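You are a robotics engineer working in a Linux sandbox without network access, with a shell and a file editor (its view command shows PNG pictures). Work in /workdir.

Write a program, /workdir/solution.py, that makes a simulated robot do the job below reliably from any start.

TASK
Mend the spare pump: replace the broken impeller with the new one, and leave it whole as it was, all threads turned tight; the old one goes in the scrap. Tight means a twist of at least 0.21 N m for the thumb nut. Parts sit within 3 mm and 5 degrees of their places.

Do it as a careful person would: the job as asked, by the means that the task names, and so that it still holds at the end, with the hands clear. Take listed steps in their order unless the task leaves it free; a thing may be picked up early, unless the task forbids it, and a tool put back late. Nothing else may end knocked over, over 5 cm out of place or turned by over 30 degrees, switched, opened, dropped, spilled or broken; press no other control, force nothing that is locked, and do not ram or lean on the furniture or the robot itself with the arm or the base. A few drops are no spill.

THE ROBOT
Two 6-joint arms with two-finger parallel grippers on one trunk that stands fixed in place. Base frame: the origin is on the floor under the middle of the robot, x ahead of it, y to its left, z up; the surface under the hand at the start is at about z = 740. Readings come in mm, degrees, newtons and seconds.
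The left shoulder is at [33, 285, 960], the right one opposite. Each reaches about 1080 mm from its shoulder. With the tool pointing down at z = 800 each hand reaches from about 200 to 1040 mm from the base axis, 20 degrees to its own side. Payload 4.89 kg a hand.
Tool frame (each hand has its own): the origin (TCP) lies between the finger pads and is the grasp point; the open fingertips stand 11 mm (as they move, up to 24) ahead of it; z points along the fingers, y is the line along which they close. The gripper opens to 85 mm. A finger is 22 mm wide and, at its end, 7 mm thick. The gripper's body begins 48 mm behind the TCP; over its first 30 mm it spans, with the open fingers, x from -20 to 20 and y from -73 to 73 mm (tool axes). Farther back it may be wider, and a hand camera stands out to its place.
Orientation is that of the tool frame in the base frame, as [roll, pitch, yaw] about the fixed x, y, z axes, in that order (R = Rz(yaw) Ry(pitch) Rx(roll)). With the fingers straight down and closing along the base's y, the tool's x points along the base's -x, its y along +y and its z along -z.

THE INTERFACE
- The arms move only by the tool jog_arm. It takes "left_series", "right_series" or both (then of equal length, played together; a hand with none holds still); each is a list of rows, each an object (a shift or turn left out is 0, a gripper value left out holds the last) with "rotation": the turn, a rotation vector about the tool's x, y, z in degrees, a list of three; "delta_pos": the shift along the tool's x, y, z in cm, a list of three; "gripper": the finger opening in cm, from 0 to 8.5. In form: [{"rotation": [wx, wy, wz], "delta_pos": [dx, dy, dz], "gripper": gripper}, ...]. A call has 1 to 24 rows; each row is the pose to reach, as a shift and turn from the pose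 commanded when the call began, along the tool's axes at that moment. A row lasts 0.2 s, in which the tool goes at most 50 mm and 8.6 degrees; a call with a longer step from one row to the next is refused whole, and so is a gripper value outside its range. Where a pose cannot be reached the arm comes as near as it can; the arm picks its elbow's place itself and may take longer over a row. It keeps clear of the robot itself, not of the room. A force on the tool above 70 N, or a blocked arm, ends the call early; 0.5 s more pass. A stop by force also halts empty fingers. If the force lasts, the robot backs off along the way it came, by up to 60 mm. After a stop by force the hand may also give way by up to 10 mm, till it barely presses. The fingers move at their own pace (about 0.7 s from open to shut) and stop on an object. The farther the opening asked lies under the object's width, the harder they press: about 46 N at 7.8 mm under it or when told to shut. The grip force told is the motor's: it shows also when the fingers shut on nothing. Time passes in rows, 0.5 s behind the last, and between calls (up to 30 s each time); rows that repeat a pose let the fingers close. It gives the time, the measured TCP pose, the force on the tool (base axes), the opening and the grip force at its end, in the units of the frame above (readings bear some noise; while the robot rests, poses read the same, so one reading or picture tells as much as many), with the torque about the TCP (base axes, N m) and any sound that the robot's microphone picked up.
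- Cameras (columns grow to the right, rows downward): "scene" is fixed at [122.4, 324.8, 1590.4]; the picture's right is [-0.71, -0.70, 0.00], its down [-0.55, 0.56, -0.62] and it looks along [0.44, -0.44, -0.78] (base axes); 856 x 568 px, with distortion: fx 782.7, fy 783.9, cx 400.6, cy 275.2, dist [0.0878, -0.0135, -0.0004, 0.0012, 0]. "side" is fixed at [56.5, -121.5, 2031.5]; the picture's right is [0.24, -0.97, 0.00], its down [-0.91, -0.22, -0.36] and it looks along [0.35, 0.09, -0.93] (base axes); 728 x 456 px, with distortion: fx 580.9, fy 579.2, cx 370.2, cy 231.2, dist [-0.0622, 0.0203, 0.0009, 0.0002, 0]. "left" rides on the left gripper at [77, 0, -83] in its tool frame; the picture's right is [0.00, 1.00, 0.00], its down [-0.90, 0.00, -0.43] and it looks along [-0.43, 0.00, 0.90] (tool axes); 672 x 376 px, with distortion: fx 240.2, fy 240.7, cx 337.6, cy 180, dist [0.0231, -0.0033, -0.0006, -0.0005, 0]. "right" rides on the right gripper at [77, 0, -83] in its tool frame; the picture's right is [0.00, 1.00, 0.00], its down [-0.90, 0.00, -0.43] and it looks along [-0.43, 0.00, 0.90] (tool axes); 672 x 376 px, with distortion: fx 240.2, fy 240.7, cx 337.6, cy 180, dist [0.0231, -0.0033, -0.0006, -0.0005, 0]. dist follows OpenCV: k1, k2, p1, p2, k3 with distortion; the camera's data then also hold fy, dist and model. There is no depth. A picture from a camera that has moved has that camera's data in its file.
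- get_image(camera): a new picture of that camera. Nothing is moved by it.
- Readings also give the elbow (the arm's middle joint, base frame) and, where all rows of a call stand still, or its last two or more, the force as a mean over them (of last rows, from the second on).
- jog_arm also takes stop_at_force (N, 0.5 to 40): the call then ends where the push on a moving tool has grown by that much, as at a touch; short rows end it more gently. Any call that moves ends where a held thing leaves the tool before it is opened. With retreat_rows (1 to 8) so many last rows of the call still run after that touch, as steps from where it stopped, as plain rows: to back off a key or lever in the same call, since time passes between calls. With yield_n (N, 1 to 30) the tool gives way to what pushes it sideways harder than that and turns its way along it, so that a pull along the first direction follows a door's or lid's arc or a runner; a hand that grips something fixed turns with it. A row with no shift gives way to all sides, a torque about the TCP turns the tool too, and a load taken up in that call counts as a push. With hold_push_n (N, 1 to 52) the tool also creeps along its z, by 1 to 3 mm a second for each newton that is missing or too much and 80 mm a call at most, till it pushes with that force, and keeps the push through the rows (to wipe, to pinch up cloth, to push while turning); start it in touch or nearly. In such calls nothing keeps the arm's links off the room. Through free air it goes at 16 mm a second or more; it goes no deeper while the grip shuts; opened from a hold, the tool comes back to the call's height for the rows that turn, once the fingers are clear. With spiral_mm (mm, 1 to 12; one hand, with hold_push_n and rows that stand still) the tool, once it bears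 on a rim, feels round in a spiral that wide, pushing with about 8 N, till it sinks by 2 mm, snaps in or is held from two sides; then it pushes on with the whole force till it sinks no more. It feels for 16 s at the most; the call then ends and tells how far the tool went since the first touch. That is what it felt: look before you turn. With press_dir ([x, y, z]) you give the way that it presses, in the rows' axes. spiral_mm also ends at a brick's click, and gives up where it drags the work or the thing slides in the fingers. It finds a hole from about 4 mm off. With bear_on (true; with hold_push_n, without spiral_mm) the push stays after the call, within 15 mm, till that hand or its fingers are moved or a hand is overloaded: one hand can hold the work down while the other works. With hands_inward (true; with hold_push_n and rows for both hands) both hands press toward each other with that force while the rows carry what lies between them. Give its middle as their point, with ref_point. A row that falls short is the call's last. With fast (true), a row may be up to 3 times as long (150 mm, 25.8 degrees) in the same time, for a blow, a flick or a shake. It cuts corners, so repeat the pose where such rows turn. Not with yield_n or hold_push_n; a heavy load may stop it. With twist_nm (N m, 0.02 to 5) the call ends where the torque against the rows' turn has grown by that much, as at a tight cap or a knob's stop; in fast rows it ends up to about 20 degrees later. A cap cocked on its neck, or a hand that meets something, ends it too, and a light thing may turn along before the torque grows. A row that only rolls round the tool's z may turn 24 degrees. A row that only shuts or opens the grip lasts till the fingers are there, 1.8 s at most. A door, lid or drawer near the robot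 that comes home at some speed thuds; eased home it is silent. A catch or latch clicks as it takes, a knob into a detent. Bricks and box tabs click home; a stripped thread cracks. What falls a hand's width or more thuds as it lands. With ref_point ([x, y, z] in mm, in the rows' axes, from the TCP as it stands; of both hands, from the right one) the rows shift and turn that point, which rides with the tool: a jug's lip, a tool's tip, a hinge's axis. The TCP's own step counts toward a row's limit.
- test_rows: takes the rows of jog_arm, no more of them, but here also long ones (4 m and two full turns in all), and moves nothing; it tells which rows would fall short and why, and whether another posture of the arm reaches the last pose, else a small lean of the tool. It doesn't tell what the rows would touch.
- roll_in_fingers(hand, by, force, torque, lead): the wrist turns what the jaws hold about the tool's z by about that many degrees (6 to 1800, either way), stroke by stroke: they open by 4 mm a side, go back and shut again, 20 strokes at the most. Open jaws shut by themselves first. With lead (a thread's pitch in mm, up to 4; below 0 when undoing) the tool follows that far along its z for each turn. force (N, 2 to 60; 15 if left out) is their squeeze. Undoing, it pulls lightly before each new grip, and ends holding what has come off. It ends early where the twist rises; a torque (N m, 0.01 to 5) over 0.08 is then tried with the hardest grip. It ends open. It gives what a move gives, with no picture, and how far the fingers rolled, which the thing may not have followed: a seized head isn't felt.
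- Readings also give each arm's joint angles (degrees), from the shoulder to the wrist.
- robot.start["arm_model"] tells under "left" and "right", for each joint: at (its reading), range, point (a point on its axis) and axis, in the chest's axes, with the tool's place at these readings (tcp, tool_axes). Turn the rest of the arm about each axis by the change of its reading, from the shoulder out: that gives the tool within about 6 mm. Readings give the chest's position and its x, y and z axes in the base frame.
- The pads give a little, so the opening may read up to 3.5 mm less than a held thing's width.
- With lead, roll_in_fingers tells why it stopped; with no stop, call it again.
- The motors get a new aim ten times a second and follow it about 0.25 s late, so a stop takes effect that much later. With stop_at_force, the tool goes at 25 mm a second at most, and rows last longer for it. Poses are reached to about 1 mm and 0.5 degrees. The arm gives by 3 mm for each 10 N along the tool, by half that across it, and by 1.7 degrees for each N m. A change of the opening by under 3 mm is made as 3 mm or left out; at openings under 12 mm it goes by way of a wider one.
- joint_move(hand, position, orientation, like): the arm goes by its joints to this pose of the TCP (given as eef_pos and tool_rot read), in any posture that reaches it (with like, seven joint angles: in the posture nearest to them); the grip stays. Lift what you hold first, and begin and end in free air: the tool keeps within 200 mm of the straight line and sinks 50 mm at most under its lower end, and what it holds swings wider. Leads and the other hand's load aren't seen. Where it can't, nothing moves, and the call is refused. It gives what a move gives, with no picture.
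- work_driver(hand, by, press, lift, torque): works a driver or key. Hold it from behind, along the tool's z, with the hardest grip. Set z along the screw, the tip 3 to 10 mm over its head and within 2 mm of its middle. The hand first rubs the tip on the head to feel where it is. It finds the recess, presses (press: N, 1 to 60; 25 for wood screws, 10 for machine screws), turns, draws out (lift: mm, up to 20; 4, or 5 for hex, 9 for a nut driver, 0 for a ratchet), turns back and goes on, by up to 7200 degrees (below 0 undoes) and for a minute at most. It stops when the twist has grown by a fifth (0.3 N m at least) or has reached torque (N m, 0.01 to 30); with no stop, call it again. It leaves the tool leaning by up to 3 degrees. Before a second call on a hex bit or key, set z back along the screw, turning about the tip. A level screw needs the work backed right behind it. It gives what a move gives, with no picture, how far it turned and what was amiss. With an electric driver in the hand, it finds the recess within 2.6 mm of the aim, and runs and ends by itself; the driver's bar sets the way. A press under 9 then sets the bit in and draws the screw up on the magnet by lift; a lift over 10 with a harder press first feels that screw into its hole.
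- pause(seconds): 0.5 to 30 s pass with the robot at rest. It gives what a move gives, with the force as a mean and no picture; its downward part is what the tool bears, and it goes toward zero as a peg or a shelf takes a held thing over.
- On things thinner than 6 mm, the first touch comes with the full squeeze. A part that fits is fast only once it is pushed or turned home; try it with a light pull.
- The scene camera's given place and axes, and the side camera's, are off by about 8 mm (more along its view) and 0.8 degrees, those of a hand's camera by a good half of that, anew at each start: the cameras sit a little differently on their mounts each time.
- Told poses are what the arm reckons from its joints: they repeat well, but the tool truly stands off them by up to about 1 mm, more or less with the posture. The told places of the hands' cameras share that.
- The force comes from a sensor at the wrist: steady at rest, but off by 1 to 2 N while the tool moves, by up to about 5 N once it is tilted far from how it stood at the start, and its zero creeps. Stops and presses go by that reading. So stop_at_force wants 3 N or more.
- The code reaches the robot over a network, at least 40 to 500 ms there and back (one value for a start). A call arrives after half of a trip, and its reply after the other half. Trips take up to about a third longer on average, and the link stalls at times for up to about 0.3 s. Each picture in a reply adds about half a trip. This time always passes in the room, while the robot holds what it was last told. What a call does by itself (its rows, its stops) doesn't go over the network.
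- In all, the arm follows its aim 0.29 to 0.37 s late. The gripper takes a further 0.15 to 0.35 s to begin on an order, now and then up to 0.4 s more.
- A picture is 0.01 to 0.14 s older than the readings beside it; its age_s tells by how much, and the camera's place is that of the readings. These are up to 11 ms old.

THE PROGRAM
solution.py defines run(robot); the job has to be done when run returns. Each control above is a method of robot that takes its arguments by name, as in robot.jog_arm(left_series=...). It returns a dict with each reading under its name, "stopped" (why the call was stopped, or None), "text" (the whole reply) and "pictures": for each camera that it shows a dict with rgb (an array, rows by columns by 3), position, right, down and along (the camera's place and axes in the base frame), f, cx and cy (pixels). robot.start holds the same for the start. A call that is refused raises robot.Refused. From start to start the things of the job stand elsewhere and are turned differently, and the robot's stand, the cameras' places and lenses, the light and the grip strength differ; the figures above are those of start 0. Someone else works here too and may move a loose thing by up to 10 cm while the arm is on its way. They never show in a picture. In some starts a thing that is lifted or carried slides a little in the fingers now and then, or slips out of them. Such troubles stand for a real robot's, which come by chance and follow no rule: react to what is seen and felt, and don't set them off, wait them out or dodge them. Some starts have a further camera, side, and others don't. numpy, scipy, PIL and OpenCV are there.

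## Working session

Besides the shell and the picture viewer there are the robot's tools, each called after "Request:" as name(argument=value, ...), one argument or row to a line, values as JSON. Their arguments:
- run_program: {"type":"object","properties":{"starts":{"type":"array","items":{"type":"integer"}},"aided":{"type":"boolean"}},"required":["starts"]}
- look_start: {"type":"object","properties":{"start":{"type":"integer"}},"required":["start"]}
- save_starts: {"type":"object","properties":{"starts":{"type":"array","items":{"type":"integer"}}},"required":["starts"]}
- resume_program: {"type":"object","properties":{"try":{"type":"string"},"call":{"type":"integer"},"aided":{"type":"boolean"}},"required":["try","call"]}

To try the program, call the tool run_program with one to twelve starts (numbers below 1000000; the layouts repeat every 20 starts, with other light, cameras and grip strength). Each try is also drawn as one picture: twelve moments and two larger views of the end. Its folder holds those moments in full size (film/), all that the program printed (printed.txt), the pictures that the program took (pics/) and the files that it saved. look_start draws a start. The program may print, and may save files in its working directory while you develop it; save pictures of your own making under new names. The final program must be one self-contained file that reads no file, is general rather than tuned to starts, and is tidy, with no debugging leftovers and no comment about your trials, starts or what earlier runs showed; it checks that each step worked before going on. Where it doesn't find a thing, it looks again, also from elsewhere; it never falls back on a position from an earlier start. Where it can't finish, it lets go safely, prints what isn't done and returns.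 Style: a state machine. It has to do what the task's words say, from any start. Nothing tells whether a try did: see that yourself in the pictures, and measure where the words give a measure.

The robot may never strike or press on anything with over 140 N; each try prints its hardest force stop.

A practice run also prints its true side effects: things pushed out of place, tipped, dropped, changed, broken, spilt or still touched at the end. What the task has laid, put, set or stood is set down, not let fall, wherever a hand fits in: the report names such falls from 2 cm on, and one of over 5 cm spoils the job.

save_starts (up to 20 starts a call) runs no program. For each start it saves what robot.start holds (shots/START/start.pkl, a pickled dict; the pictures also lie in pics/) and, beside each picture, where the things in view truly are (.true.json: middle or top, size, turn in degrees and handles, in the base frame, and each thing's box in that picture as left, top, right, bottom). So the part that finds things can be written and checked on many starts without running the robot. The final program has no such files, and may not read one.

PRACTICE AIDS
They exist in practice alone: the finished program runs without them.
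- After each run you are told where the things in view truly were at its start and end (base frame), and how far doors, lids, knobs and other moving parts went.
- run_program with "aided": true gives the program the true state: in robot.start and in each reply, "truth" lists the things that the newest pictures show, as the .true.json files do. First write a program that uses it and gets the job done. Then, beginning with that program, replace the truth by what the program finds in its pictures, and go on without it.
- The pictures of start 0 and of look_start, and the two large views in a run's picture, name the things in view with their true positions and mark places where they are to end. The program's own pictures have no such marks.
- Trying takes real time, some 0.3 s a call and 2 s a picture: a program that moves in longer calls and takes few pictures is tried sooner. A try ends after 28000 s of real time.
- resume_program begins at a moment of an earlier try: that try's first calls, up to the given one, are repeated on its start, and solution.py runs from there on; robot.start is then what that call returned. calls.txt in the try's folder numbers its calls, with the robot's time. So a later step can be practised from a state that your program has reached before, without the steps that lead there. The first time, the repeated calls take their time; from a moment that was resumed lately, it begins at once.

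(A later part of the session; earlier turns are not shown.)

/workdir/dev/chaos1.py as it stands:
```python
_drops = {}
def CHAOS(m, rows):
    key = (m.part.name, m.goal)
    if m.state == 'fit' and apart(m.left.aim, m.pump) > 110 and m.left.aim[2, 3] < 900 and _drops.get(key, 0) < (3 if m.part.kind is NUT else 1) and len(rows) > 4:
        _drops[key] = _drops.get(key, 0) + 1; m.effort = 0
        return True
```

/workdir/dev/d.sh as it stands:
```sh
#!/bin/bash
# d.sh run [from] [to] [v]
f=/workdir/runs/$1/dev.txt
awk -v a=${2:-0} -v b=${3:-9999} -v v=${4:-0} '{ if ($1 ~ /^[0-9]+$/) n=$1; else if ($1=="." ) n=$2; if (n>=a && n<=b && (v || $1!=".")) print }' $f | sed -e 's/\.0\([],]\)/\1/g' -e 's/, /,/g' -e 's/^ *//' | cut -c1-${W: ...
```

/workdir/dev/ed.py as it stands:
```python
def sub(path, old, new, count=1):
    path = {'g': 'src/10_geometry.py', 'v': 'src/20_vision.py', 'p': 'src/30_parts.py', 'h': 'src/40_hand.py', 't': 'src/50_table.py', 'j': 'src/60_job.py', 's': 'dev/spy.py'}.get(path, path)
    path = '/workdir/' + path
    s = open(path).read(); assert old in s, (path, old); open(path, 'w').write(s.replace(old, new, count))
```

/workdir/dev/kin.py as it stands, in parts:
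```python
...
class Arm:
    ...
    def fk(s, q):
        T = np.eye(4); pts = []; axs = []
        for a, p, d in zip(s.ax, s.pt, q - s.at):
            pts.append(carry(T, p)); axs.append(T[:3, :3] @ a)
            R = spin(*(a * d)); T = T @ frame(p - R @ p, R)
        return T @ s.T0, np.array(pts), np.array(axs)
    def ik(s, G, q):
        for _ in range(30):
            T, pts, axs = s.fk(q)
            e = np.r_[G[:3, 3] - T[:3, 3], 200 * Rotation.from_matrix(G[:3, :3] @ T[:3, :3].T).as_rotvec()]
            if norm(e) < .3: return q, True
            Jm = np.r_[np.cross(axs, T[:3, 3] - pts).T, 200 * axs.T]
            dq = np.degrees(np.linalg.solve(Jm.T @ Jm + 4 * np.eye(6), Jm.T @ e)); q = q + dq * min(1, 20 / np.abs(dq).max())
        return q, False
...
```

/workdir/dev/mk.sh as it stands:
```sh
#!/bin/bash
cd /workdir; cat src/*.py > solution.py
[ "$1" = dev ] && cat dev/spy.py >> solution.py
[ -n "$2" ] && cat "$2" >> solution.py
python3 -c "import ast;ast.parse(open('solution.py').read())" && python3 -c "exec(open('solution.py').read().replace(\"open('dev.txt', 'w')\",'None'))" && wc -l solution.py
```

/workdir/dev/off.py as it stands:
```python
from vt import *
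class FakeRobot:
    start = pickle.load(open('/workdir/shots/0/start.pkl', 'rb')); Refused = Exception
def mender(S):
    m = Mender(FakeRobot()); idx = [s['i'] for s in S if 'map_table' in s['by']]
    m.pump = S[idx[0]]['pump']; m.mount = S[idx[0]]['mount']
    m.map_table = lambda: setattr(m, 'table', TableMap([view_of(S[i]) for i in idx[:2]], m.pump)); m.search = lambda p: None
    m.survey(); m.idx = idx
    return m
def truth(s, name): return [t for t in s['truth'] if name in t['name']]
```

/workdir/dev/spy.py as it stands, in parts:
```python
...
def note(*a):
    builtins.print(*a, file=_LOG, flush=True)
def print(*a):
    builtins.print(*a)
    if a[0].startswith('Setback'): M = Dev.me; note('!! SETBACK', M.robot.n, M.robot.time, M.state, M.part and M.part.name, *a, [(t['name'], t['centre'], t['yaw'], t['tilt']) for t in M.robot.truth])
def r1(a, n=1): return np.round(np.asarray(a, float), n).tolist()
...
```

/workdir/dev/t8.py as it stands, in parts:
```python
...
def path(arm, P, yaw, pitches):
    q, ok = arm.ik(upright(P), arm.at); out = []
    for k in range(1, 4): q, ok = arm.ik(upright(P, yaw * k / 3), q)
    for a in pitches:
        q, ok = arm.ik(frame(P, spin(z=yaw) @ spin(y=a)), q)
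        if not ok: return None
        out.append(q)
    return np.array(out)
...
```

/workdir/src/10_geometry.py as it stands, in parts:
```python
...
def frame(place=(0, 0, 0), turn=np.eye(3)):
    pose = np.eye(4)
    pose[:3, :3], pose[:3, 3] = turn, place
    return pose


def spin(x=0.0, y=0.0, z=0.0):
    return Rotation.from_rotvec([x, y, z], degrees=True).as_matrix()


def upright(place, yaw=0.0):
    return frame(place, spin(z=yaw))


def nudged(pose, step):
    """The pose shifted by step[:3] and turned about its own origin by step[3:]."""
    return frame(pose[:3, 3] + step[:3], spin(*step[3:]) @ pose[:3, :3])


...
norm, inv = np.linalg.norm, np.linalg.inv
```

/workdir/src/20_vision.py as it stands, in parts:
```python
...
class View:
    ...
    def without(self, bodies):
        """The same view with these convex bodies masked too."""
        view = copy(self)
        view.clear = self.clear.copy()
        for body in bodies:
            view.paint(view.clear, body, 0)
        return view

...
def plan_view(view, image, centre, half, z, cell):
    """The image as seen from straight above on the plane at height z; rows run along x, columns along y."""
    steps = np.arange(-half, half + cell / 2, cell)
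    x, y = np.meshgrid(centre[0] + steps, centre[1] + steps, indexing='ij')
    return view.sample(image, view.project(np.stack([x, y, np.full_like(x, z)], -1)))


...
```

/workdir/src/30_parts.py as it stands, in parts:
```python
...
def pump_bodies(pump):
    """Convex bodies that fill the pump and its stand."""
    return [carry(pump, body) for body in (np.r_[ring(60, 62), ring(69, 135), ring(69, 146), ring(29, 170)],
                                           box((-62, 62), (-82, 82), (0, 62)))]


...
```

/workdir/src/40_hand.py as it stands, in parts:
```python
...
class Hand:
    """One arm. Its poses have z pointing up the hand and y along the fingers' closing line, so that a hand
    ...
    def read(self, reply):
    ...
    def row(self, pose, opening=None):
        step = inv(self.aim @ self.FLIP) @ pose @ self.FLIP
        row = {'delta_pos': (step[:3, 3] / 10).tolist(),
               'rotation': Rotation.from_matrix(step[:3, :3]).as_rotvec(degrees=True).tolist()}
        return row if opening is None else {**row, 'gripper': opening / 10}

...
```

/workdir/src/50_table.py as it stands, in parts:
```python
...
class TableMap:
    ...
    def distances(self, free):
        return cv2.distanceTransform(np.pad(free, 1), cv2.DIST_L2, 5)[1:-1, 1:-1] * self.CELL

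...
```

```bash
cd /workdir/dev && sed -i 's/; Refused = Exception/; Refused = KeyError\n    def test_rows(s, **k): return {"text": ""}/' off.py && python3 t11.py | cut -c1-110
```

```text
_start1 [([40.0, 160.0], 116), ([-112.0, -120.0], 112), ([-136.0, 0.0], 88), ([-88.0, 176.0], 96)] 0.8s imp [1
start12 [([-56.0, 152.0], 124), ([-120.0, 192.0], 82), ([-136.0, -32.0], 100), ([64.0, 184.0], 92)] 0.8s imp [
start14 [([-160.0, -120.0], 68), ([104.0, 120.0], 156), ([-136.0, 0.0], 92), ([-88.0, 176.0], 96)] 0.7s imp [5
start16 [([-112.0, -120.0], 112), ([136.0, 104.0], 168), ([-136.0, 0.0], 88), ([-88.0, 176.0], 96)] 0.8s imp [
start17 [([-104.0, -128.0], 120), ([-16.0, 160.0], 114), ([-136.0, -8.0], 88), ([-128.0, 160.0], 100)] 0.7s im
start18 [([40.0, 160.0], 112), ([-112.0, -120.0], 116), ([-136.0, 0.0], 92), ([-88.0, 176.0], 96)] 0.7s imp [1
_start3 [([-128.0, -112.0], 98), ([120.0, 112.0], 164), ([-136.0, 0.0], 92), ([-88.0, 176.0], 100)] 0.8s imp [
_start4 [([64.0, 144.0], 128), ([-128.0, -128.0], 96), ([-136.0, -8.0], 88), ([-128.0, 160.0], 96)] 0.7s imp [
_start5 [([-112.0, -120.0], 116), ([-176.0, 96.0], 52), ([-136.0, 0.0], 92), ([-88.0, 176.0], 96)] 0.7s imp [7
_start6 [([32.0, 160.0], 112), ([104.0, 152.0], 120), ([-136.0, -32.0], 92), ([-136.0, 136.0], 88)] 0.7s imp [
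_start7 [([80.0, 144.0], 132), ([-112.0, -136.0], 108), ([-136.0, -16.0], 84), ([-128.0, 152.0], 92)] 0.8s imp
_start8 [([-64.0, 176.0], 100), ([-128.0, 208.0], 68), ([-136.0, -16.0], 100), ([64.0, 184.0], 96)] 0.9s imp [
```

```bash
cd /workdir/dev && python3 - <<'E'
from ed import sub
sub('t', """        self.room, self.inland = self.distances(bare), self.distances(extent)
""", """        self.room, self.inland = self.distances(bare), self.distances(extent * (1 - leaflet))
""")
sub('j', "merit -= 0.3 * np.maximum(-offset[:, 1] - 90, 0)", "merit -= 0.15 * np.maximum(-offset[:, 1] - 110, 0)")
sub('j', "0.2 * np.maximum(offset[:, 0] - 30, 0)", "0.25 * np.maximum(offset[:, 0] - 30, 0)")
E
python3 t11.py | cut -c1-100;  cd ..; dev/mk.sh dev dev/chaos1.py
```

```text
_start1 [([-112.0, -120.0], 112), ([40.0, 160.0], 116), ([-136.0, 0.0], 88), ([-88.0, 176.0], 96)] 0
start12 [([-128.0, -152.0], 104), ([72.0, 144.0], 132), ([-136.0, -32.0], 100), ([-48.0, 184.0], 92)
start14 [([-160.0, -120.0], 68), ([-176.0, 104.0], 52), ([-136.0, 0.0], 92), ([-88.0, 176.0], 96)] 0
start16 [([-112.0, -120.0], 112), ([-72.0, -176.0], 152), ([-136.0, 0.0], 88), ([-88.0, 176.0], 96)]
start17 [([-104.0, -128.0], 120), ([-16.0, 160.0], 114), ([-136.0, -8.0], 88), ([-128.0, 160.0], 100
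start18 [([-112.0, -120.0], 116), ([40.0, 160.0], 112), ([-136.0, 0.0], 92), ([-88.0, 176.0], 96)] 0
_start3 [([-128.0, -112.0], 98), ([120.0, 112.0], 130), ([-136.0, 0.0], 92), ([-88.0, 176.0], 100)] 
_start4 [([-128.0, -128.0], 96), ([64.0, 144.0], 91), ([-136.0, -8.0], 88), ([-128.0, 160.0], 96)] 0
_start5 [([-112.0, -120.0], 116), ([-112.0, -192.0], 116), ([-136.0, 0.0], 92), ([-88.0, 176.0], 96)
_start6 [([32.0, 160.0], 112), ([-88.0, -144.0], 140), ([-136.0, -32.0], 92), ([-136.0, 136.0], 88)]
_start7 [([-112.0, -136.0], 108), ([72.0, 144.0], 119), ([-136.0, -16.0], 84), ([-128.0, 152.0], 92)
_start8 [([56.0, -144.0], 102), ([-104.0, 200.0], 76), ([-136.0, -16.0], 100), ([24.0, 192.0], 84)] 
1497 solution.py
```

View /workdir/v/a.png

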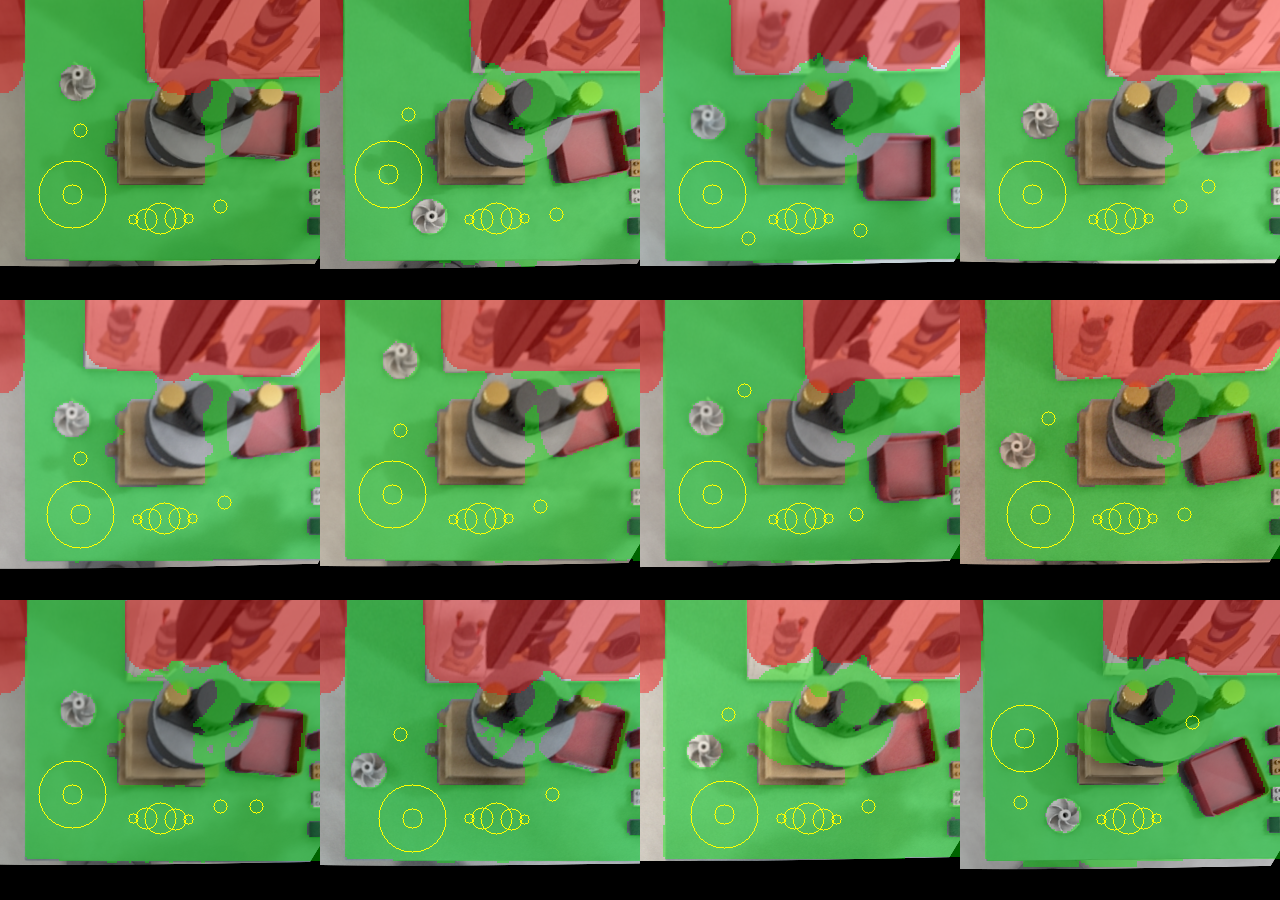

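```bash
cd /workdir/dev && python3 - <<'E'
from ed import sub
sub('t', """        for view in views:
            seen = plan_view(view, view.clear, self.centre""", """        for view in views:
            clear = view.without(pump_bodies(pump)).clear
            seen = plan_view(view, clear, self.centre""")
E
python3 t11.py | cut -c1-100 | tail -3;  cd ..; dev/mk.sh dev dev/chaos1.py
cat > dev/rep.py <<'E'
import sys, re, glob
# condensed story of the troubles of a batch
sh = lambda x: re.sub(r'\.0\b', '', x.strip()).replace(', ', ',')
for d in sorted(glob.glob(f'/workdir/runs/{sys.argv[1]}_start*'), key=lambda d: int(d.split('start')[-1])):
    if len(sys.argv) > 2 and d.split('start')[-1] not in sys.argv[2:]: continue
    L = open(d + '/dev.txt').read().splitlines(); P = open(d + '/printed.txt').read().strip().splitlines(); out = []; ex = 0
    for i, l in enumerate(L):
        if l.startswith('!!'): out.append(sh(l).split(' [(')[0].replace('!! SETBACK', '!!').replace('Setback: ', ':').replace('thumb ', '')[:110])
        if l.startswith('   examine'): ex += 1; q = l.split()[2]
        if l.startswith('   found') and ex and not ('broken' in l and ex == 1): out.append(f'   x{ex} {q} ' + re.sub(r' yaw \S+', '', sh(l)[sh(l).index(' c['):]))
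        if l.startswith('   found'): ex = 0
        if l.startswith('   plan') and 'top lean 0' not in l: out.append('   ' + re.sub(r' \[\S+\] yaw', ' yaw', sh(l)))
        if 'hand_over' in l and l[0].isdigit(): out.append('   ' + l)
        if 'enter' in l and 'False' in l: out.append('   ' + sh(l))
        if 'Traceback' in l: out += L[i:][-4:]
    print('==', d.split('/')[-1], P[-1][:60]); print('\n'.join(out)) if out else 0
E
```

```text
_start6 [([32.0, 160.0], 112), ([-88.0, -144.0], 140), ([-136.0, -32.0], 92), ([-136.0, 136.0], 88)]
_start7 [([-112.0, -136.0], 108), ([72.0, 144.0], 99), ([-136.0, -16.0], 84), ([-128.0, 152.0], 92)]
_start8 [([-104.0, 200.0], 76), ([56.0, -152.0], 96), ([-136.0, -16.0], 100), ([24.0, 192.0], 84)] 0
1498 solution.py
```

Request:
run_program(
  starts=[5,8,12,10],
  aided=true,
)

```text
start 5: the program ran to its end; ended at 993 s after 594 calls; force stops 0; side effects: none; picture: runs/021_start5/film.png
truly, at the start (base frame, mm): new impeller middle [498.0, 176.0, 754.0], turned -32.0 degrees; pump cover middle [420.0, 10.0, 890.0], turned -90.0 degrees; intake strainer middle [420.0, 10.0, 897.0], turned -90.0 degrees; thumb nut middle [420.0, 66.0, 907.0], turned -90.0 degrees; thumb nut middle [420.0, -46.0, 907.0], turned -90.0 degrees; scrap top [433.0, -192.0, 744.0], turned -96.0 degrees; leaflet middle [654.0, -128.0, 873.0], turned -90.0 degrees; red two-by-two brick middle [441.0, -299.0, 752.0], turned 91.0 degrees; scrap tray middle [433.0, -192.0, 752.0], turned -96.0 degrees; black round brick middle [436.0, -354.0, 752.0], turned 87.0 degrees
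truly, at the end (base frame, mm): new impeller middle [420.0, 10.0, 876.0], turned -23.0 degrees; pump cover middle [420.0, 10.0, 891.0], turned -90.0 degrees; intake strainer middle [420.0, 10.0, 897.0], turned -90.0 degrees; thumb nut middle [342.0, 110.0, 754.0], turned 124.0 degrees; thumb nut middle [547.0, -153.0, 754.0], turned -175.0 degrees; broken impeller middle [432.0, -191.0, 758.0], turned -90.0 degrees; scrap top [434.0, -192.0, 744.0], turned -96.0 degrees; leaflet middle [654.0, -128.0, 873.0], turned -90.0 degrees; scrap tray middle [434.0, -192.0, 752.0], turned -96.0 degrees; red two-by-two brick middle [441.0, -299.0, 752.0], turned 91.0 degrees; black round brick middle [436.0, -354.0, 752.0], turned 87.0 degrees; leaflet middle [886.0, -295.0, 873.0], turned 90.0 degrees; black two-by-two brick middle [443.0, -405.0, 752.0], turned 92.0 degrees; yellow two-by-ten building plate middle [383.0, -367.0, 745.0], turned -88.0 degrees
left thumb nut: table
right thumb nut: table
strainer: table
cover: table
broken impeller: scrap
Setback: the part left the fingers.
new impeller: seat
Setback: the part left the fingers.
cover: seat
Setback: the part left the fingers.
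strainer: seat
Setback: the hand cannot reach its goal.
Setback: the part left the fingers.
Setback: the part left the fingers.
Setback: the part left the fingers.
Setback: the hand cannot reach its goal.
Setback: the hand cannot reach its goal.
Setback: the hand cannot reach its goal.
Setback: the hand cannot reach its goal.
Setback: the hand cannot reach its goal.
Setback: the hand cannot reach its goal.
Setback: the hand cannot reach its goal.
Setback: the hand cannot reach its goal.
Setback: the hand cannot reach its goal.
Setback: the hand cannot reach its goal.
Setback: the hand cannot reach its goal.
Setback: the hand cannot reach its goal.
Setback: the hand cannot reach its goal.
Not done: right thumb nut to seat; left thumb nut to seat; right thumb nut to tight; left thumb nut to tight; broken impeller to scrap

start 8: the program ran to its end; ended at 1263 s after 586 calls; force stops 0; side effects: lp nut0 was dropped, not set down; lp nut1 was dropped, not set down; picture: runs/021_start8/film.png
truly, at the start (base frame, mm): new impeller middle [389.0, 25.0, 754.0], turned 69.0 degrees; pump cover middle [520.0, -90.0, 890.0], turned -90.0 degrees; intake strainer middle [520.0, -90.0, 897.0], turned -90.0 degrees; thumb nut middle [520.0, -34.0, 907.0], turned -90.0 degrees; thumb nut middle [520.0, -146.0, 907.0], turned -90.0 degrees; scrap top [460.0, -287.0, 744.0], turned -67.0 degrees; red two-by-two brick middle [541.0, -399.0, 752.0], turned 91.0 degrees; black round brick middle [536.0, -454.0, 752.0], turned 87.0 degrees; leaflet middle [760.0, -267.0, 873.0], turned -90.0 degrees; black two-by-two brick middle [543.0, -505.0, 752.0], turned 92.0 degrees; yellow two-by-ten building plate middle [483.0, -467.0, 745.0], turned -88.0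 degrees; black round brick middle [425.0, -461.0, 752.0], turned 85.0 degrees; white two-by-two building plate middle [426.0, -403.0, 745.0], turned 91.0 degrees; yellow two-by-two brick middle [545.0, -562.0, 752.0], turned -89.0 degrees; scrap tray middle [460.0, -287.0, 752.0], turned -67.0 degrees; blue two-by-two sloped brick middle [425.0, -519.0, 752.0], turned -89.0 degrees
truly, at the end (base frame, mm): new impeller middle [520.0, -90.0, 876.0], turned 68.0 degrees; pump cover middle [520.0, -90.0, 890.0], turned -90.0 degrees; intake strainer middle [520.0, -90.0, 897.0], turned -90.0 degrees; thumb nut middle [520.0, -34.0, 907.0], turned -128.0 degrees; thumb nut middle [520.0, -146.0, 907.0], turned 19.0 degrees; broken impeller middle [459.0, -286.0, 758.0], turned -91.0 degrees; scrap top [460.0, -287.0, 744.0], turned -67.0 degrees; scrap tray middle [460.0, -287.0, 752.0], turned -67.0 degrees; white two-by-three brick middle [367.0, -543.0, 752.0], turned -87.0 degrees; orange round brick middle [358.0, -485.0, 752.0], turned 96.0 degrees; blue two-by-two sloped brick middle [425.0, -519.0, 752.0], turned -89.0 degrees; black round brick middle [425.0, -461.0, 752.0], turned 85.0 degrees; leaflet middle [760.0, -267.0, 873.0], turned -90.0 degrees; green two-by-four brick middle [368.0, -418.0, 752.0], turned -89.0 degrees; yellow two-by-ten building plate middle [483.0, -467.0, 745.0], turned -88.0 degrees; white two-by-two building plate middle [426.0, -403.0, 745.0], turned 91.0 degrees
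left thumb nut: table
right thumb nut: table
strainer: table
cover: table
broken impeller: scrap
Setback: the part left the fingers.
new impeller: seat
Setback: the part left the fingers.
cover: seat
Setback: the part left the fingers.
Setback: the part left the fingers.
strainer: seat
Setback: the part left the fingers.
Setback: the right thumb nut is not where it was.
Setback: the part left the fingers.
Setback: the part left the fingers.
right thumb nut: seat
Setback: the part left the fingers.
Setback: the part left the fingers.
Setback: the part left the fingers.
left thumb nut: seat
right thumb nut: tight
left thumb nut: tight
broken impeller: scrap
The pump is mended, and the broken impeller is in the scrap.

start 12: the program ran to its end; ended at 1311 s after 666 calls; force stops 0; side effects: lp nut0 was dropped, not set down; lp cover was dropped, not set down; picture: runs/021_start12/film.png
truly, at the start (base frame, mm): new impeller middle [337.0, 161.0, 754.0], turned -116.0 degrees; pump cover middle [470.0, 60.0, 890.0], turned -90.0 degrees; intake strainer middle [470.0, 60.0, 897.0], turned -90.0 degrees; thumb nut middle [470.0, 116.0, 907.0], turned -90.0 degrees; thumb nut middle [470.0, 4.0, 907.0], turned -90.0 degrees; scrap top [469.0, -146.0, 744.0], turned -79.0 degrees; leaflet middle [716.0, -132.0, 873.0], turned -90.0 degrees; red two-by-two brick middle [491.0, -249.0, 752.0], turned 91.0 degrees; scrap tray middle [469.0, -146.0, 752.0], turned -79.0 degrees; black round brick middle [486.0, -304.0, 752.0], turned 87.0 degrees
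truly, at the end (base frame, mm): new impeller middle [470.0, 60.0, 876.0], turned -111.0 degrees; pump cover middle [470.0, 60.0, 891.0], turned -90.0 degrees; intake strainer middle [470.0, 60.0, 897.0], turned -90.0 degrees; thumb nut middle [591.0, -91.0, 752.0], turned 25.0 degrees; thumb nut middle [470.0, 4.0, 907.0], turned 17.0 degrees; broken impeller middle [469.0, -144.0, 758.0], turned -90.0 degrees; scrap top [469.0, -146.0, 744.0], turned -79.0 degrees; leaflet middle [716.0, -132.0, 873.0], turned -90.0 degrees; red two-by-two brick middle [491.0, -249.0, 752.0], turned 91.0 degrees; black round brick middle [486.0, -304.0, 752.0], turned 87.0 degrees; scrap tray middle [469.0, -146.0, 752.0], turned -79.0 degrees; black two-by-two brick middle [493.0, -355.0, 752.0], turned 92.0 degrees; yellow two-by-ten building plate middle [433.0, -317.0, 745.0], turned -88.0 degrees; yellow two-by-two brick middle [495.0, -412.0, 752.0], turned -89.0 degrees; white two-by-two building plate middle [376.0, -253.0, 745.0], turned 91.0 degrees; black round brick middle [375.0, -311.0, 752.0], turned 85.0 degrees
Setback: the part left the fingers.
left thumb nut: table
right thumb nut: table
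Setback: the part left the fingers.
strainer: table
cover: table
broken impeller: scrap
Setback: the part left the fingers.
new impeller: seat
Setback: the part left the fingers.
cover: seat
Setback: the part left the fingers.
Setback: the strainer is not where it was.
strainer: seat
Setback: the part left the fingers.
Setback: the part left the fingers.
Setback: the part left the fingers.
Setback: the part left the fingers.
right thumb nut: seat
Setback: the part left the fingers.
Setback: the part left the fingers.
Setback: the part left the fingers.
Setback: the hand cannot reach its goal.
Setback: the hand cannot reach its goal.
Setback: the hand cannot reach its goal.
Setback: the hand cannot reach its goal.
Setback: the hand cannot reach its goal.
Setback: the hand cannot reach its goal.
Setback: the hand cannot reach its goal.
Setback: the hand cannot reach its goal.
Setback: the hand cannot reach its goal.
Setback: the hand cannot reach its goal.
Setback: the hand cannot reach its goal.
Setback: the hand cannot reach its goal.
Setback: the hand cannot reach its goal.
Not done: left thumb nut to seat; right thumb nut to tight; left thumb nut to tight; broken impeller to scrap

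start 10: the program ran to its end; ended at 1281 s after 594 calls; force stops 0; side effects: none; picture: runs/021_start10/film.png
truly, at the start (base frame, mm): new impeller middle [492.0, 189.0, 754.0], turned 144.0 degrees; pump cover middle [470.0, 10.0, 890.0], turned -90.0 degrees; intake strainer middle [470.0, 10.0, 897.0], turned -90.0 degrees; thumb nut middle [470.0, 66.0, 907.0], turned -90.0 degrees; thumb nut middle [470.0, -46.0, 907.0], turned -90.0 degrees; scrap top [470.0, -203.0, 744.0], turned -85.0 degrees; leaflet middle [721.0, -92.0, 873.0], turned -92.0 degrees; scrap tray middle [470.0, -203.0, 752.0], turned -85.0 degrees; red two-by-two brick middle [491.0, -299.0, 752.0], turned 91.0 degrees; black round brick middle [486.0, -354.0, 752.0], turned 87.0 degrees; white two-by-two building plate middle [376.0, -303.0, 745.0], turned 91.0 degrees
truly, at the end (base frame, mm): new impeller middle [470.0, 10.0, 876.0], turned 155.0 degrees; pump cover middle [470.0, 11.0, 890.0], turned -90.0 degrees; intake strainer middle [471.0, 10.0, 897.0], turned -90.0 degrees; thumb nut middle [470.0, -46.0, 907.0], turned 116.0 degrees; thumb nut middle [470.0, 66.0, 907.0], turned -85.0 degrees; broken impeller middle [469.0, -201.0, 758.0], turned -90.0 degrees; scrap top [470.0, -203.0, 744.0], turned -85.0 degrees; leaflet middle [721.0, -92.0, 873.0], turned -92.0 degrees; scrap tray middle [470.0, -203.0, 752.0], turned -85.0 degrees; white two-by-three brick middle [317.0, -443.0, 752.0], turned -87.0 degrees; blue two-by-two sloped brick middle [375.0, -419.0, 752.0], turned -89.0 degrees; yellow two-by-two brick middle [495.0, -462.0, 752.0], turned -89.0 degrees; grey base plate middle [401.0, -623.0, 745.0], turned 90.0 degrees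; orange round brick middle [308.0, -385.0, 752.0], turned 96.0 degrees; black round brick middle [375.0, -361.0, 752.0], turned 85.0 degrees; black two-by-two brick middle [493.0, -405.0, 752.0], turned 92.0 degrees
left thumb nut: table
right thumb nut: table
strainer: table
cover: table
broken impeller: scrap
Setback: the new impeller is not where it was.
Setback: the part left the fingers.
new impeller: seat
Setback: the part left the fingers.
cover: seat
Setback: the part left the fingers.
strainer: seat
Setback: the part left the fingers.
Setback: the part left the fingers.
Setback: the part left the fingers.
right thumb nut: seat
Setback: the part left the fingers.
Setback: the part left the fingers.
Setback: the part left the fingers.
left thumb nut: seat
right thumb nut: tight
left thumb nut: tight
broken impeller: scrap
The pump is mended, and the broken impeller is in the scrap.
```

```bash
cd /workdir && python3 dev/rep.py 021 | awk '!(/cannot reach/ && c++>1 && p~/cannot reach/){print} {p=$0}'
```

```text
== 021_start5 Not done: right thumb nut to seat; left thumb nut to seat; r
!! 191 389.5 fit new impeller :the part left the fingers.
!! 233 468.2 fit cover :the part left the fingers.
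!! 271 539.8 fit strainer :the part left the fingers.
   x1 0.71  c[310.1,-104.4,758.5] tilt 27 true ([308,-110,757],-124,0)
!! 307 605.8 grasp right nut :the hand cannot reach its goal.
   x4 0.63  c[312.3,-105.2,758] tilt 37.6 true ([308,-110,757],-124,0)
   plan 15 top lean 28 yaw 38.5 tilt 9.6 room [-1]
   x8 0.64  c[357,155.8,752.1] tilt 76.2 true ([359,156,752],-107,75)
   plan 1 top lean 42 yaw 28.1 tilt 34.2 room [24.5]
!! 426 749.3 lay_down right nut :the part left the fingers.
   x10 0.29  c[307.1,-189.5,756.9] tilt 0 true ([308,-190,757],-126,0)
!! 494 866.4 fit right nut :the part left the fingers.
!! 509 893.9 fit right nut :the part left the fingers.
   x1 0.72  c[338.8,-213.8,751.9] tilt 74.8 true ([340,-215,752],130,75)
   plan 1 back lean 80 yaw -96 tilt 5.2 room [1.3]
   530 926.4 hand_over right thumb nut
!! 537 938.2 hand_over right nut :the hand cannot reach its goal.
== 021_start8 The pump is mended, and the broken impeller is in the scrap.
!! 197 436.4 fit new impeller :the part left the fingers.
!! 240 523.5 fit cover :the part left the fingers.
!! 278 600 fit strainer :the part left the fingers.
!! 292 635.3 fit strainer :the part left the fingers.
!! 328 714.6 fit right nut :the part left the fingers.
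   x1 0.66  c[422.7,110.1,759.1] tilt 37.7 true ([417,110,757],-126,0)
!! 340 735.2 approach right nut :the right nut is not where it was.
   x1 0.68  c[360.9,17.6,753.2] tilt 75.6 true ([360,18,752],140,75)
   plan 1 top lean 42 yaw 64.1 tilt 33.6 room [30.6]
!! 384 824.2 fit right nut :the part left the fingers.
!! 399 860.5 fit right nut :the part left the fingers.
!! 466 1020.9 fit left nut :the part left the fingers.
!! 481 1049.2 fit left nut :the part left the fingers.
!! 496 1078.3 fit left nut :the part left the fingers.
== 021_start10 The pump is mended, and the broken impeller is in the scrap.
!! 185 424.1 approach new impeller :the new impeller is not where it was.
!! 200 454.7 fit new impeller :the part left the fingers.
!! 243 544.9 fit cover :the part left the fingers.
!! 281 625 fit strainer :the part left the fingers.
!! 317 705.8 fit right nut :the part left the fingers.
!! 331 733.9 fit right nut :the part left the fingers.
   x1 0.69  c[359.2,-105.5,759.5] tilt 24.1 true ([358,-110,757],-125,0)
!! 350 768.3 fit right nut :the part left the fingers.
   x1 0.66  c[374,-22,752.9] tilt 75 true ([374,-23,752],96,75)
   plan 1 top lean 42 yaw 10.2 tilt 33 room [27.4]
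   x1 0.69  c[405.5,150.9,757.9] tilt 0 true ([406,153,757],105,0)
   x3 0.49  c[348.6,-187.1,757.9] tilt 0 true ([349,-188,757],-127,0)
!! 465 1013.4 fit left nut :the part left the fingers.
!! 480 1043.9 fit left nut :the part left the fingers.
!! 494 1072.6 fit left nut :the part left the fingers.
== 021_start12 Not done: left thumb nut to seat; right thumb nut to tight; 
!! 66 143.2 lay_down left nut :the part left the fingers.
!! 151 331 lay_down strainer :the part left the fingers.
!! 237 494.6 fit new impeller :the part left the fingers.
!! 280 579.5 fit cover :the part left the fingers.
!! 317 653 fit strainer :the part left the fingers.
!! 326 670.7 approach strainer :the strainer is not where it was.
!! 362 740 fit right nut :the part left the fingers.
!! 377 767.7 fit right nut :the part left the fingers.
!! 392 795.7 fit right nut :the part left the fingers.
   x1 0.63  c[315.5,237,752] tilt 73.8 true ([316,238,752],20,75)
   plan 1 top lean 42 yaw -25.1 tilt 31.8 room [34.8]
!! 435 874.9 fit right nut :the part left the fingers.
!! 502 1032.3 fit left nut :the part left the fingers. []
   x1 0.74  c[501.8,159.2,757.5] tilt 178.2 true None
   plan 1 back lean 170 yaw -87.6 tilt 11.8 room [5.8]
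   522 1064.3 hand_over left thumb nut
!! 523 1066.2 hand_over left nut :the part left the fingers.
   x1 0.71  c[502.9,159.1,757.4] tilt 178.5 true ([503,159,757],85,180)
   plan 1 back lean 170 yaw -85.7 tilt 11.5 room [4.9]
   544 1109.7 hand_over left thumb nut
!! 580 1197.5 fit left nut :the part left the fingers.
   x1 0.65  c[357.5,119.8,752] tilt 74.5 true ([358,120,752],-13,75)
   plan 1 back lean 90 yaw 34.2 tilt 15.5 room [19.7]
   601 1236.2 hand_over left thumb nut
!! 608 1249.3 hand_over left nut :the hand cannot reach its goal.
```

```bash
cd /workdir && dev/d.sh 021_start12 600 612 1 | grep -v cand | cut -c1-150 | head -22;  dev/d.sh 021_start12 543 566 1 | grep -v cand | cut -c1-160; dev/d.sh 021_start5 293 308 1 | cut -c1-150 | tail -22
```

```text
. 600 1234.2 l [345.4,111.9,766.5] yaw 32.8 F [-1.4,-0.6,0.8] T 0.06 w 14.8 g 44.6  ([358,120,752],-27,75)
600 1234.2 lift left thumb nut
. 601 1236.2 l [345.5,111.8,782.1] yaw 32.8 F [-0.7,-0.4,-0.5] T 0.04 w 14.8 g 45.6  ([358,120,768],-27,75)
601 1236.2 hand_over left thumb nut
. 602 1239.0 l [346.1,111.7,970.3] yaw 32.8 F [-1.1,-0.3,-0.8] T 0.03 w 14.8 g 44.5  ([358,120,956],-27,75)
. 603 1242.8 l [449.5,-129.9,1110] yaw -25.2 F [-0.2,-0.3,-0.6] T 0.01 w 14.8 g 45.4  ([458,-134,1093],-116,91)
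. 604 1244.0 l [450.4,-130.1,1109.8] yaw -25.1 F [-0.4,-0.4,-0.5] T 0.01 w 14.8 g 45.2  ([460,-134,1092],-116,91)
gauge 104 True left thumb nut [-6.4,-0.2,-17.3] yaw -0.0 tilt 90.3 w 14.8 => c[459.9,-134.7,1092.4] yaw -25.1 tilt 90.4 true ([460,-134,1092],-116,91)
. 606 1247.4 r [593.5,-212.2,1092.1] yaw -25.1 F [0.3,-0.9,0.8] T 0.03 w 41.2 g 0.1  ([460,-134,1092],-116,91)
. 607 1248.4 r [593.6,-212.6,1092.1] yaw -26.0 F [0.4,-0.9,0.8] T 0.04 w 41.2 g 0.1  ([459,-135,1092],-116,91)
. 608 1249.3 r [593.6,-212.5,1092.2] yaw -26.0 F [0.6,-0.9,0.5] T 0.06 w 41.2 g 0.1  ([459,-135,1092],-116,91)
!! SETBACK 608 1249.3 hand_over left thumb nut Setback: the hand cannot reach its goal. [('new impeller',[470,60,876],-111,0),('pump cover',[470,60,89
608 1249.3 recover left thumb nut
. 609 1250.3 r [594.6,-213,1092.3] yaw -26.0 F [0.4,-0.7,0.6] T 0.07 w 41.2 g 0.0  ([460,-134,1092],-116,91)
. 610 1251.2 r [594.6,-213,1092.2] yaw -26.0 F [0.3,-0.9,0.5] T 0.04 w 41.2 g 0.0  ([460,-134,1092],-116,91)
. 611 1252.2 r [594.6,-213,1092.2] yaw -25.9 F [0.3,-0.7,0.4] T 0.07 w 41.2 g 0.1  ([459,-134,1092],-116,91)
. 612 1253.2 r [594.6,-213,1092.2] yaw -25.9 F [0.3,-0.8,0.6] T 0.05 w 41.2 g 0.0  ([459,-134,1092],-116,91)
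!! SETBACK 612 1253.2 recover left thumb nut Setback: the hand cannot reach its goal. [('new impeller',[470,60,876],-111,0),('pump cover',[470,60,891]
612 1253.2 recover left thumb nut
. 543 1107.7 l [502.6,163.2,784.6] yaw -85.7 F [0.9,1.7,0.8] T 0.02 w 15.5 g 44.8  ([503,159,757],84,180)
543 1107.7 lift left thumb nut
. 544 1109.7 l [502.9,162.4,799.2] yaw -85.7 F [0,-0.1,-0.7] T -0.01 w 15.5 g 44.8  ([503,159,772],84,179)
544 1109.7 hand_over left thumb nut
. 545 1112.5 l [502.3,162.7,985.1] yaw -85.7 F [0,-0.2,-0.9] T -0.01 w 15.5 g 45.2  ([503,159,958],84,179)
. 546 1116.4 l [450.3,-129.6,1110.3] yaw -25.1 F [-0.2,-0.5,-0.6] T 0.02 w 15.5 g 44.7  ([448,-129,1083],145,169)
. 547 1120.0 l [450.4,-129.7,1110.7] yaw 155.2 F [-0.9,0.8,-1.4] T 0.08 w 15.5 g 44.6  ([475,-142,1115],65,90)
gauge 95 True left thumb nut [1.3,-0.1,-9.9] yaw -0.0 tilt 169.6 w 15.5 => c[474.4,-141,1113.8] yaw -24.8 tilt 89.9 true ([475,-142,1115],65,90)
. 549 1123.8 r [616.1,-205.8,1113.9] yaw -147.5 F [0.6,-0.8,0.7] T 0.08 w 41.6 g 0.0  ([475,-142,1115],65,90)
. 550 1125.7 r [539.2,-170.9,1113.6] yaw 70.3 F [0.9,-1,0.2] T 0.07 w 41.6 g 0.0  ([475,-142,1114],66,90)
. 551 1129.7 r [498.9,-151.8,1113.7] yaw -141.1 F [0.6,-1.1,0.5] T 0.03 w 41.6 g 0.0  ([475,-142,1114],66,90)
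. 552 1131.2 r [499,-152.1,1113.6] yaw 52.8 F [0.3,-2.1,0.3] T 0.07 w 27.6 g 45.2  ([475,-141,1114],66,90)
. 553 1132.6 l [450.5,-129.5,1110.4] yaw 155.0 F [-1.2,0.6,-0.4] T 0.13 w 29.5 g 0.0  ([475,-141,1114],66,90)
. 554 1134.4 l [388,-100.8,1097.9] yaw 154.9 F [-0.8,0.8,-0.7] T 0.08 w 29.5 g 0.0  ([475,-141,1114],66,90)
. 555 1135.6 l [387.3,-100.9,1119.5] yaw 155.0 F [-1.1,0.7,-0.8] T 0.1 w 29.5 g 0.0  ([476,-141,1114],66,90)
. 556 1139.7 l [378.2,519.7,1120.8] yaw 0.0 F [-0.3,-0.4,0.2] T 0.01 w 29.5 g 0.0  ([470,4,907],17,0)
. 557 1143.1 r [498.9,-152.3,1113.8] yaw 0.0 F [0.2,-0.1,0.7] T 0.03 w 27.6 g 44.8  ([498,-152,1088],10,0)
557 1143.1 lay_down left thumb nut
spot [-128,48]
. 559 1147.5 r [341.7,108.7,982.3] yaw 0.0 F [0.2,0,0.7] T 0.02 w 27.6 g 44.5  ([341,109,957],10,0)
. 560 1154.6 r [341.9,108.6,828.9] yaw 0.0 F [-0.2,0.3,1] T 0.02 w 27.6 g 44.9  ([341,108,803],10,0)
. 561 1155.8 r [341.9,108.7,829] yaw 0.0 F [-0.1,0.3,0.9] T 0.03 w 27.6 g 44.8  ([341,108,803],10,0)
. 562 1158.4 r [342.5,108.6,792.8] yaw 0.0 F [0.2,0.2,1.5] T 0.02 w 27.6 g 44.3  ([342,109,767],10,0)
. 563 1161.4 r [342.3,108.3,782.8] yaw 0.0 F [0.5,0.4,1.5] T 0.02 w 27.6 g 44.6 STOP ([342,108,757],10,0)
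. 564 1162.9 r [342.3,108.3,782.8] yaw 0.0 F [0.3,0.2,1.6] T 0.03 w 41.2 g 0.0  ([342,108,757],11,0)
. 565 1164.5 r [342.2,108.4,814.6] yaw 0.0 F [0.2,0.1,0.3] T 0.0 w 41.2 g 0.1  ([342,108,757],11,0)
565 1164.5 locate left thumb nut
. 566 1166.2 r [342.4,108.3,884.8] yaw 0.0 F [0.2,0.3,0.6] T 0.0 w 41.2 g 0.1  ([342,108,757],11,0)
293 584.5 locate right thumb nut
. 294 585.8 l [419.4,10.6,968.9] yaw -0.2 F [-0.1,-0.1,-0.4] T -0.03 w 85.3 g 0.1  ([308,-110,757],-124,0)
. 295 587.6 l [346.9,-190.4,989.1] yaw -0.2 F [0,-0.1,0.7] T 0.0 w 85.3 g 0.0  ([308,-190,757],-126,0)
. 297 591.0 l [377.2,-21,990.1] yaw -0.2 F [-0.1,-0.7,-0.4] T 0.01 w 85.3 g 0.1  ([308,-110,757],-124,0)
. 299 592.8 l [377.2,-170.9,989.4] yaw -0.2 F [-0.2,-0.1,-0.5] T -0.02 w 85.3 g 0.1  ([308,-190,757],-126,0)
examine 51 0.71 c[310.1,-104.4,758.5] yaw -128.3 tilt 27.0 true ([308,-110,757],-124,0)
found right thumb nut loose c[310.1,-104.4,758.5] yaw -125.7 tilt 27.0 true ([308,-110,757],-124,0)
300 592.8 approach right thumb nut
plan 1 top lean 0 [303.1,-114.2,782.1] yaw -68.6 tilt 27.0 room [-0.7]
. 302 596.0 l [293.2,-127.1,969.3] yaw -62.7 F [-2,-1.5,1] T -0.05 w 42.0 g 0.1  ([308,-110,757],-124,0)
. 303 603.0 l [293.5,-127.8,814.1] yaw -62.7 F [-1.7,-1.7,1.4] T -0.01 w 42.0 g 0.0  ([308,-110,757],-124,0)
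confirm 52 c[310.2,-105.3,758.2] yaw -124.6 tilt 28.6 shift [-0,-0.4,-0] true ([308,-110,757],-124,0)
304 603.0 grasp right thumb nut
. 305 604.1 l [294.4,-127.4,812.8] yaw -62.6 F [-2,-1.7,1.3] T -0.04 w 42.0 g 0.1  ([308,-110,757],-124,0)
. 306 604.9 l [294.3,-127.5,812.9] yaw -62.6 F [-2.1,-1.6,1.2] T -0.04 w 42.0 g 0.0  ([308,-110,757],-124,0)
. 307 605.8 l [294.3,-127.6,812.9] yaw -62.6 F [-2.5,-1.7,1.5] T -0.05 w 42.0 g 0.0  ([308,-110,757],-124,0)
!! SETBACK 307 605.8 grasp right thumb nut Setback: the hand cannot reach its goal. [('new impeller',[420,10,876],-23,0),('pump cover',[420,10,891],-9
307 605.8 recover right thumb nut
. 308 607.1 l [294.3,-127.6,812.9] yaw -62.6 F [-2.4,-1.9,1.4] T -0.04 w 56.0 g 0.1  ([308,-110,757],-124,0)
```

```bash
cd /workdir && python3 - <<'E'
import sys; sys.path.insert(0,'dev')
from ed import sub
sub('s', "        if r.get('heard')", "        for line in r['text'].splitlines():\n            if 'out of reach' in line: note('   ##', s.n, line[:170], r['left_joint angles'], r['right_joint angles'])\n        if r.get('heard')")
E
cat > /tmp/x.py <<'E'
def run(robot):
    builtins.print('\n'.join(l for l in robot.start['text'].splitlines() if any(k in l for k in ('reach', 'angles', 'elbow', 'eef', 'rot'))))
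    for side in ('right',):
        h = Hand(robot, side)
        for d in ([30,0,0],[-30,0,0],[0,30,0],[0,-30,0],[0,0,30],[0,0,-30]):
            r = robot.test_rows(**{side+'_series':[h.row(nudged(h.aim, np.r_[d,0,0,0.]))]}); builtins.print(d, r['text'][:130])
E
dev/mk.sh dev /tmp/x.py
```

```text
1500 solution.py
```

Request:
resume_program(
  try="021_start12",
  call=607,
)

```text
start 12: the program ran to its end; ended at 1249 s after 6 calls; force stops 0; side effects: lp nut0 is still touched; picture: runs/022_start12/film.png
truly, at the start (base frame, mm): new impeller middle [337.0, 161.0, 754.0], turned -116.0 degrees; pump cover middle [470.0, 60.0, 890.0], turned -90.0 degrees; intake strainer middle [470.0, 60.0, 897.0], turned -90.0 degrees; thumb nut middle [470.0, 116.0, 907.0], turned -90.0 degrees; thumb nut middle [470.0, 4.0, 907.0], turned -90.0 degrees; scrap top [469.0, -146.0, 744.0], turned -79.0 degrees; leaflet middle [716.0, -132.0, 873.0], turned -90.0 degrees; red two-by-two brick middle [491.0, -249.0, 752.0], turned 91.0 degrees; scrap tray middle [469.0, -146.0, 752.0], turned -79.0 degrees; black round brick middle [486.0, -304.0, 752.0], turned 87.0 degrees
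truly, at the end (base frame, mm): new impeller middle [470.0, 60.0, 876.0], turned -111.0 degrees; pump cover middle [470.0, 60.0, 891.0], turned -90.0 degrees; intake strainer middle [470.0, 60.0, 897.0], turned -90.0 degrees; thumb nut middle [459.0, -135.0, 1092.0], turned -116.0 degrees; thumb nut middle [470.0, 4.0, 907.0], turned 17.0 degrees; broken impeller middle [469.0, -144.0, 758.0], turned -90.0 degrees; scrap top [469.0, -146.0, 744.0], turned -79.0 degrees; leaflet middle [716.0, -132.0, 873.0], turned -90.0 degrees; red two-by-two brick middle [491.0, -249.0, 752.0], turned 91.0 degrees; scrap tray middle [469.0, -146.0, 752.0], turned -79.0 degrees; black round brick middle [486.0, -304.0, 752.0], turned 87.0 degrees; black two-by-two brick middle [493.0, -355.0, 752.0], turned 92.0 degrees; white two-by-two building plate middle [376.0, -253.0, 745.0], turned 91.0 degrees; yellow two-by-ten building plate middle [433.0, -317.0, 745.0], turned -88.0 degrees; green two-by-four brick middle [318.0, -268.0, 752.0], turned -89.0 degrees; yellow two-by-two brick middle [495.0, -412.0, 752.0], turned -89.0 degrees
left_eef_pos: [450.3, -130.0, 1109.8]
left_tool_rot: [179.9, -0.1, 154.8]
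left_joint angles: [43.2, 23.5, 0.0, 66.1, 89.5, 90.0, 18.0]
left_elbow: [179.0, 299.0, 1350.2]
right_eef_pos: [593.8, -212.6, 1092.3]
right_tool_rot: [-178.1, -86.9, 154.0]
right_joint angles: [-1.9, 56.0, 0.0, 32.9, 2.2, 67.8, 1.4]
right_elbow: [412.1, -424.9, 1198.1]
right hand out of reach, approached as far as the arm can: row 1 (row 1: the arm would meet the other arm; short by 14.0 mm and 4.0 degrees)
[30, 0, 0] right hand would fall short: row 1 (row 1: the arm would meet the other arm; short by 30.0 mm and 0.0 degrees; another posture of 
[-30, 0, 0] every row is in reach
[0, 30, 0] right hand would fall short: row 1 (row 1: the arm would meet the other arm; short by 30.0 mm and 0.0 degrees; no clear posture re
[0, -30, 0] every row is in reach
[0, 0, 30] right hand would fall short: row 1 (row 1: the arm would meet the other arm; short by 18.0 mm and 0.0 degrees; no clear posture re
[0, 0, -30] every row is in reach
```

```bash
cd /workdir/dev && cat > t13.py <<'E'
from kin import *
import itertools
def segs(arm, q):
    T, p, a = arm.fk(q); side = 1 if arm is L else -1
    e_in = p[2] - side * 128 * a[2]; w2 = p[4] + 100 * a[4]
    ch = [(p[1], e_in), (e_in, p[2]), (p[2], p[3]), (p[3], p[4]), (p[4], T[:3, 3] + T[:3, 2] * 243), (T[:3, 3] + T[:3, 2] * 290, T[:3, 3] + T[:3, 2] * 110)]
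    return [np.linspace(u, v, 7) for u, v in ch]
def dist(ql, qr):
    A, B = segs(L, np.array(ql)), segs(R, np.array(qr))
    return min((norm(a[:, None] - b[None], axis=2).min(), i, j) for i, a in enumerate(A) for j, b in enumerate(B) if (i, j) != (5, 5))
print(dist([43.2, 23.5, 66.1, 89.5, 90, 18], [-1.9, 56, 32.9, 2.2, 67.8, 1.4]), dist([61.9, 39.8, 92.8, 98.8, 117.6, -34.2], [-40.9, -25.6, 112.9, 87.2, 90, -40.9]))
def path(arm, P, yaw, pitches):
    q, ok = arm.ik(upright(P), arm.at); out = []
    for k in range(1, 4): q, ok = arm.ik(upright(P, yaw * k / 3), q)
    for a in pitches:
        q, ok = arm.ik(frame(P, spin(z=yaw) @ spin(y=a)), q)
        if not ok: return None
        out.append(q)
    return np.array(out)
res = []
for x, y, az in itertools.product((330, 380, 430, 480), (-100, -50, 0, 50, 100), (-25, -35, -45, -55, -65)):
    u = np.array([np.cos(np.radians(az)), np.sin(np.radians(az)), 0]); P = np.array([x, y, 1110])
    ql = path(L, P, az, np.linspace(10, -100, 6))
    qr = [path(R, P + d * u, az, np.linspace(0, 90, 5)) for d in (36, 130)]
    if ql is None or any(q is None for q in qr): continue
    m = lambda a, Q: min((Q - a.rng[:, 0]).min(), (a.rng[:, 1] - Q).min(), Q[:, 4].min(), 180 - Q[:, 4].max())
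    d = min(dist(a, b[-1]) for a in ql for b in qr); mm = min(m(L, ql), *[m(R, q) for q in qr])
    res.append((round(min((d[0] - 150) / 3, mm)), x, y, az, round(d[0]), d[1:], round(mm), r1(ql[-1], 0), r1(qr[1][-1], 0)))
for r in sorted(res)[::-1][:12]: print(*r)
E
python3 t13.py
```

```text
(np.float64(171.41950614116305), 5, 0) (np.float64(120.43400382387922), 5, 0)
22 480 -100 -45 243 (5, 0) 22 [36.0, 34.0, 117.0, 251.0, 81.0, 2.0] [-7.0, 42.0, 57.0, 9.0, 52.0, 0.0]
21 480 -100 -35 213 (5, 0) 23 [42.0, 35.0, 115.0, 250.0, 97.0, -1.0] [-2.0, 51.0, 42.0, 3.0, 57.0, 0.0]
21 480 -100 -55 257 (5, 3) 21 [31.0, 34.0, 117.0, 252.0, 66.0, 4.0] [-11.0, 34.0, 70.0, 15.0, 46.0, 0.0]
21 480 -100 -65 257 (5, 3) 21 [26.0, 35.0, 115.0, 252.0, 52.0, 8.0] [-15.0, 27.0, 82.0, 19.0, 40.0, 0.0]
19 480 -50 -35 237 (5, 0) 19 [37.0, 32.0, 122.0, 254.0, 92.0, -0.0] [2.0, 53.0, 39.0, 1.0, 53.0, 0.0]
19 430 -100 -35 208 (5, 0) 21 [47.0, 33.0, 119.0, 252.0, 102.0, -2.0] [-2.0, 42.0, 58.0, 10.0, 57.0, 0.0]
19 430 -100 -45 236 (5, 0) 19 [41.0, 32.0, 122.0, 254.0, 86.0, 1.0] [-7.0, 35.0, 70.0, 15.0, 52.0, 0.0]
18 480 -50 -45 257 (5, 3) 18 [30.0, 31.0, 124.0, 255.0, 75.0, 3.0] [-2.0, 43.0, 56.0, 9.0, 47.0, 0.0]
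18 430 -50 -25 203 (5, 0) 18 [48.0, 32.0, 122.0, 255.0, 112.0, -4.0] [6.0, 52.0, 40.0, 2.0, 59.0, 0.0]
18 430 -100 -55 257 (5, 3) 18 [35.0, 32.0, 122.0, 255.0, 70.0, 4.0] [-12.0, 28.0, 81.0, 19.0, 47.0, 0.0]
18 430 -100 -65 257 (5, 3) 18 [29.0, 32.0, 121.0, 255.0, 55.0, 7.0] [-17.0, 20.0, 92.0, 22.0, 42.0, 0.0]
18 380 -100 -35 203 (5, 0) 19 [53.0, 32.0, 122.0, 254.0, 107.0, -3.0] [-3.0, 34.0, 70.0, 15.0, 58.0, 0.0]
```

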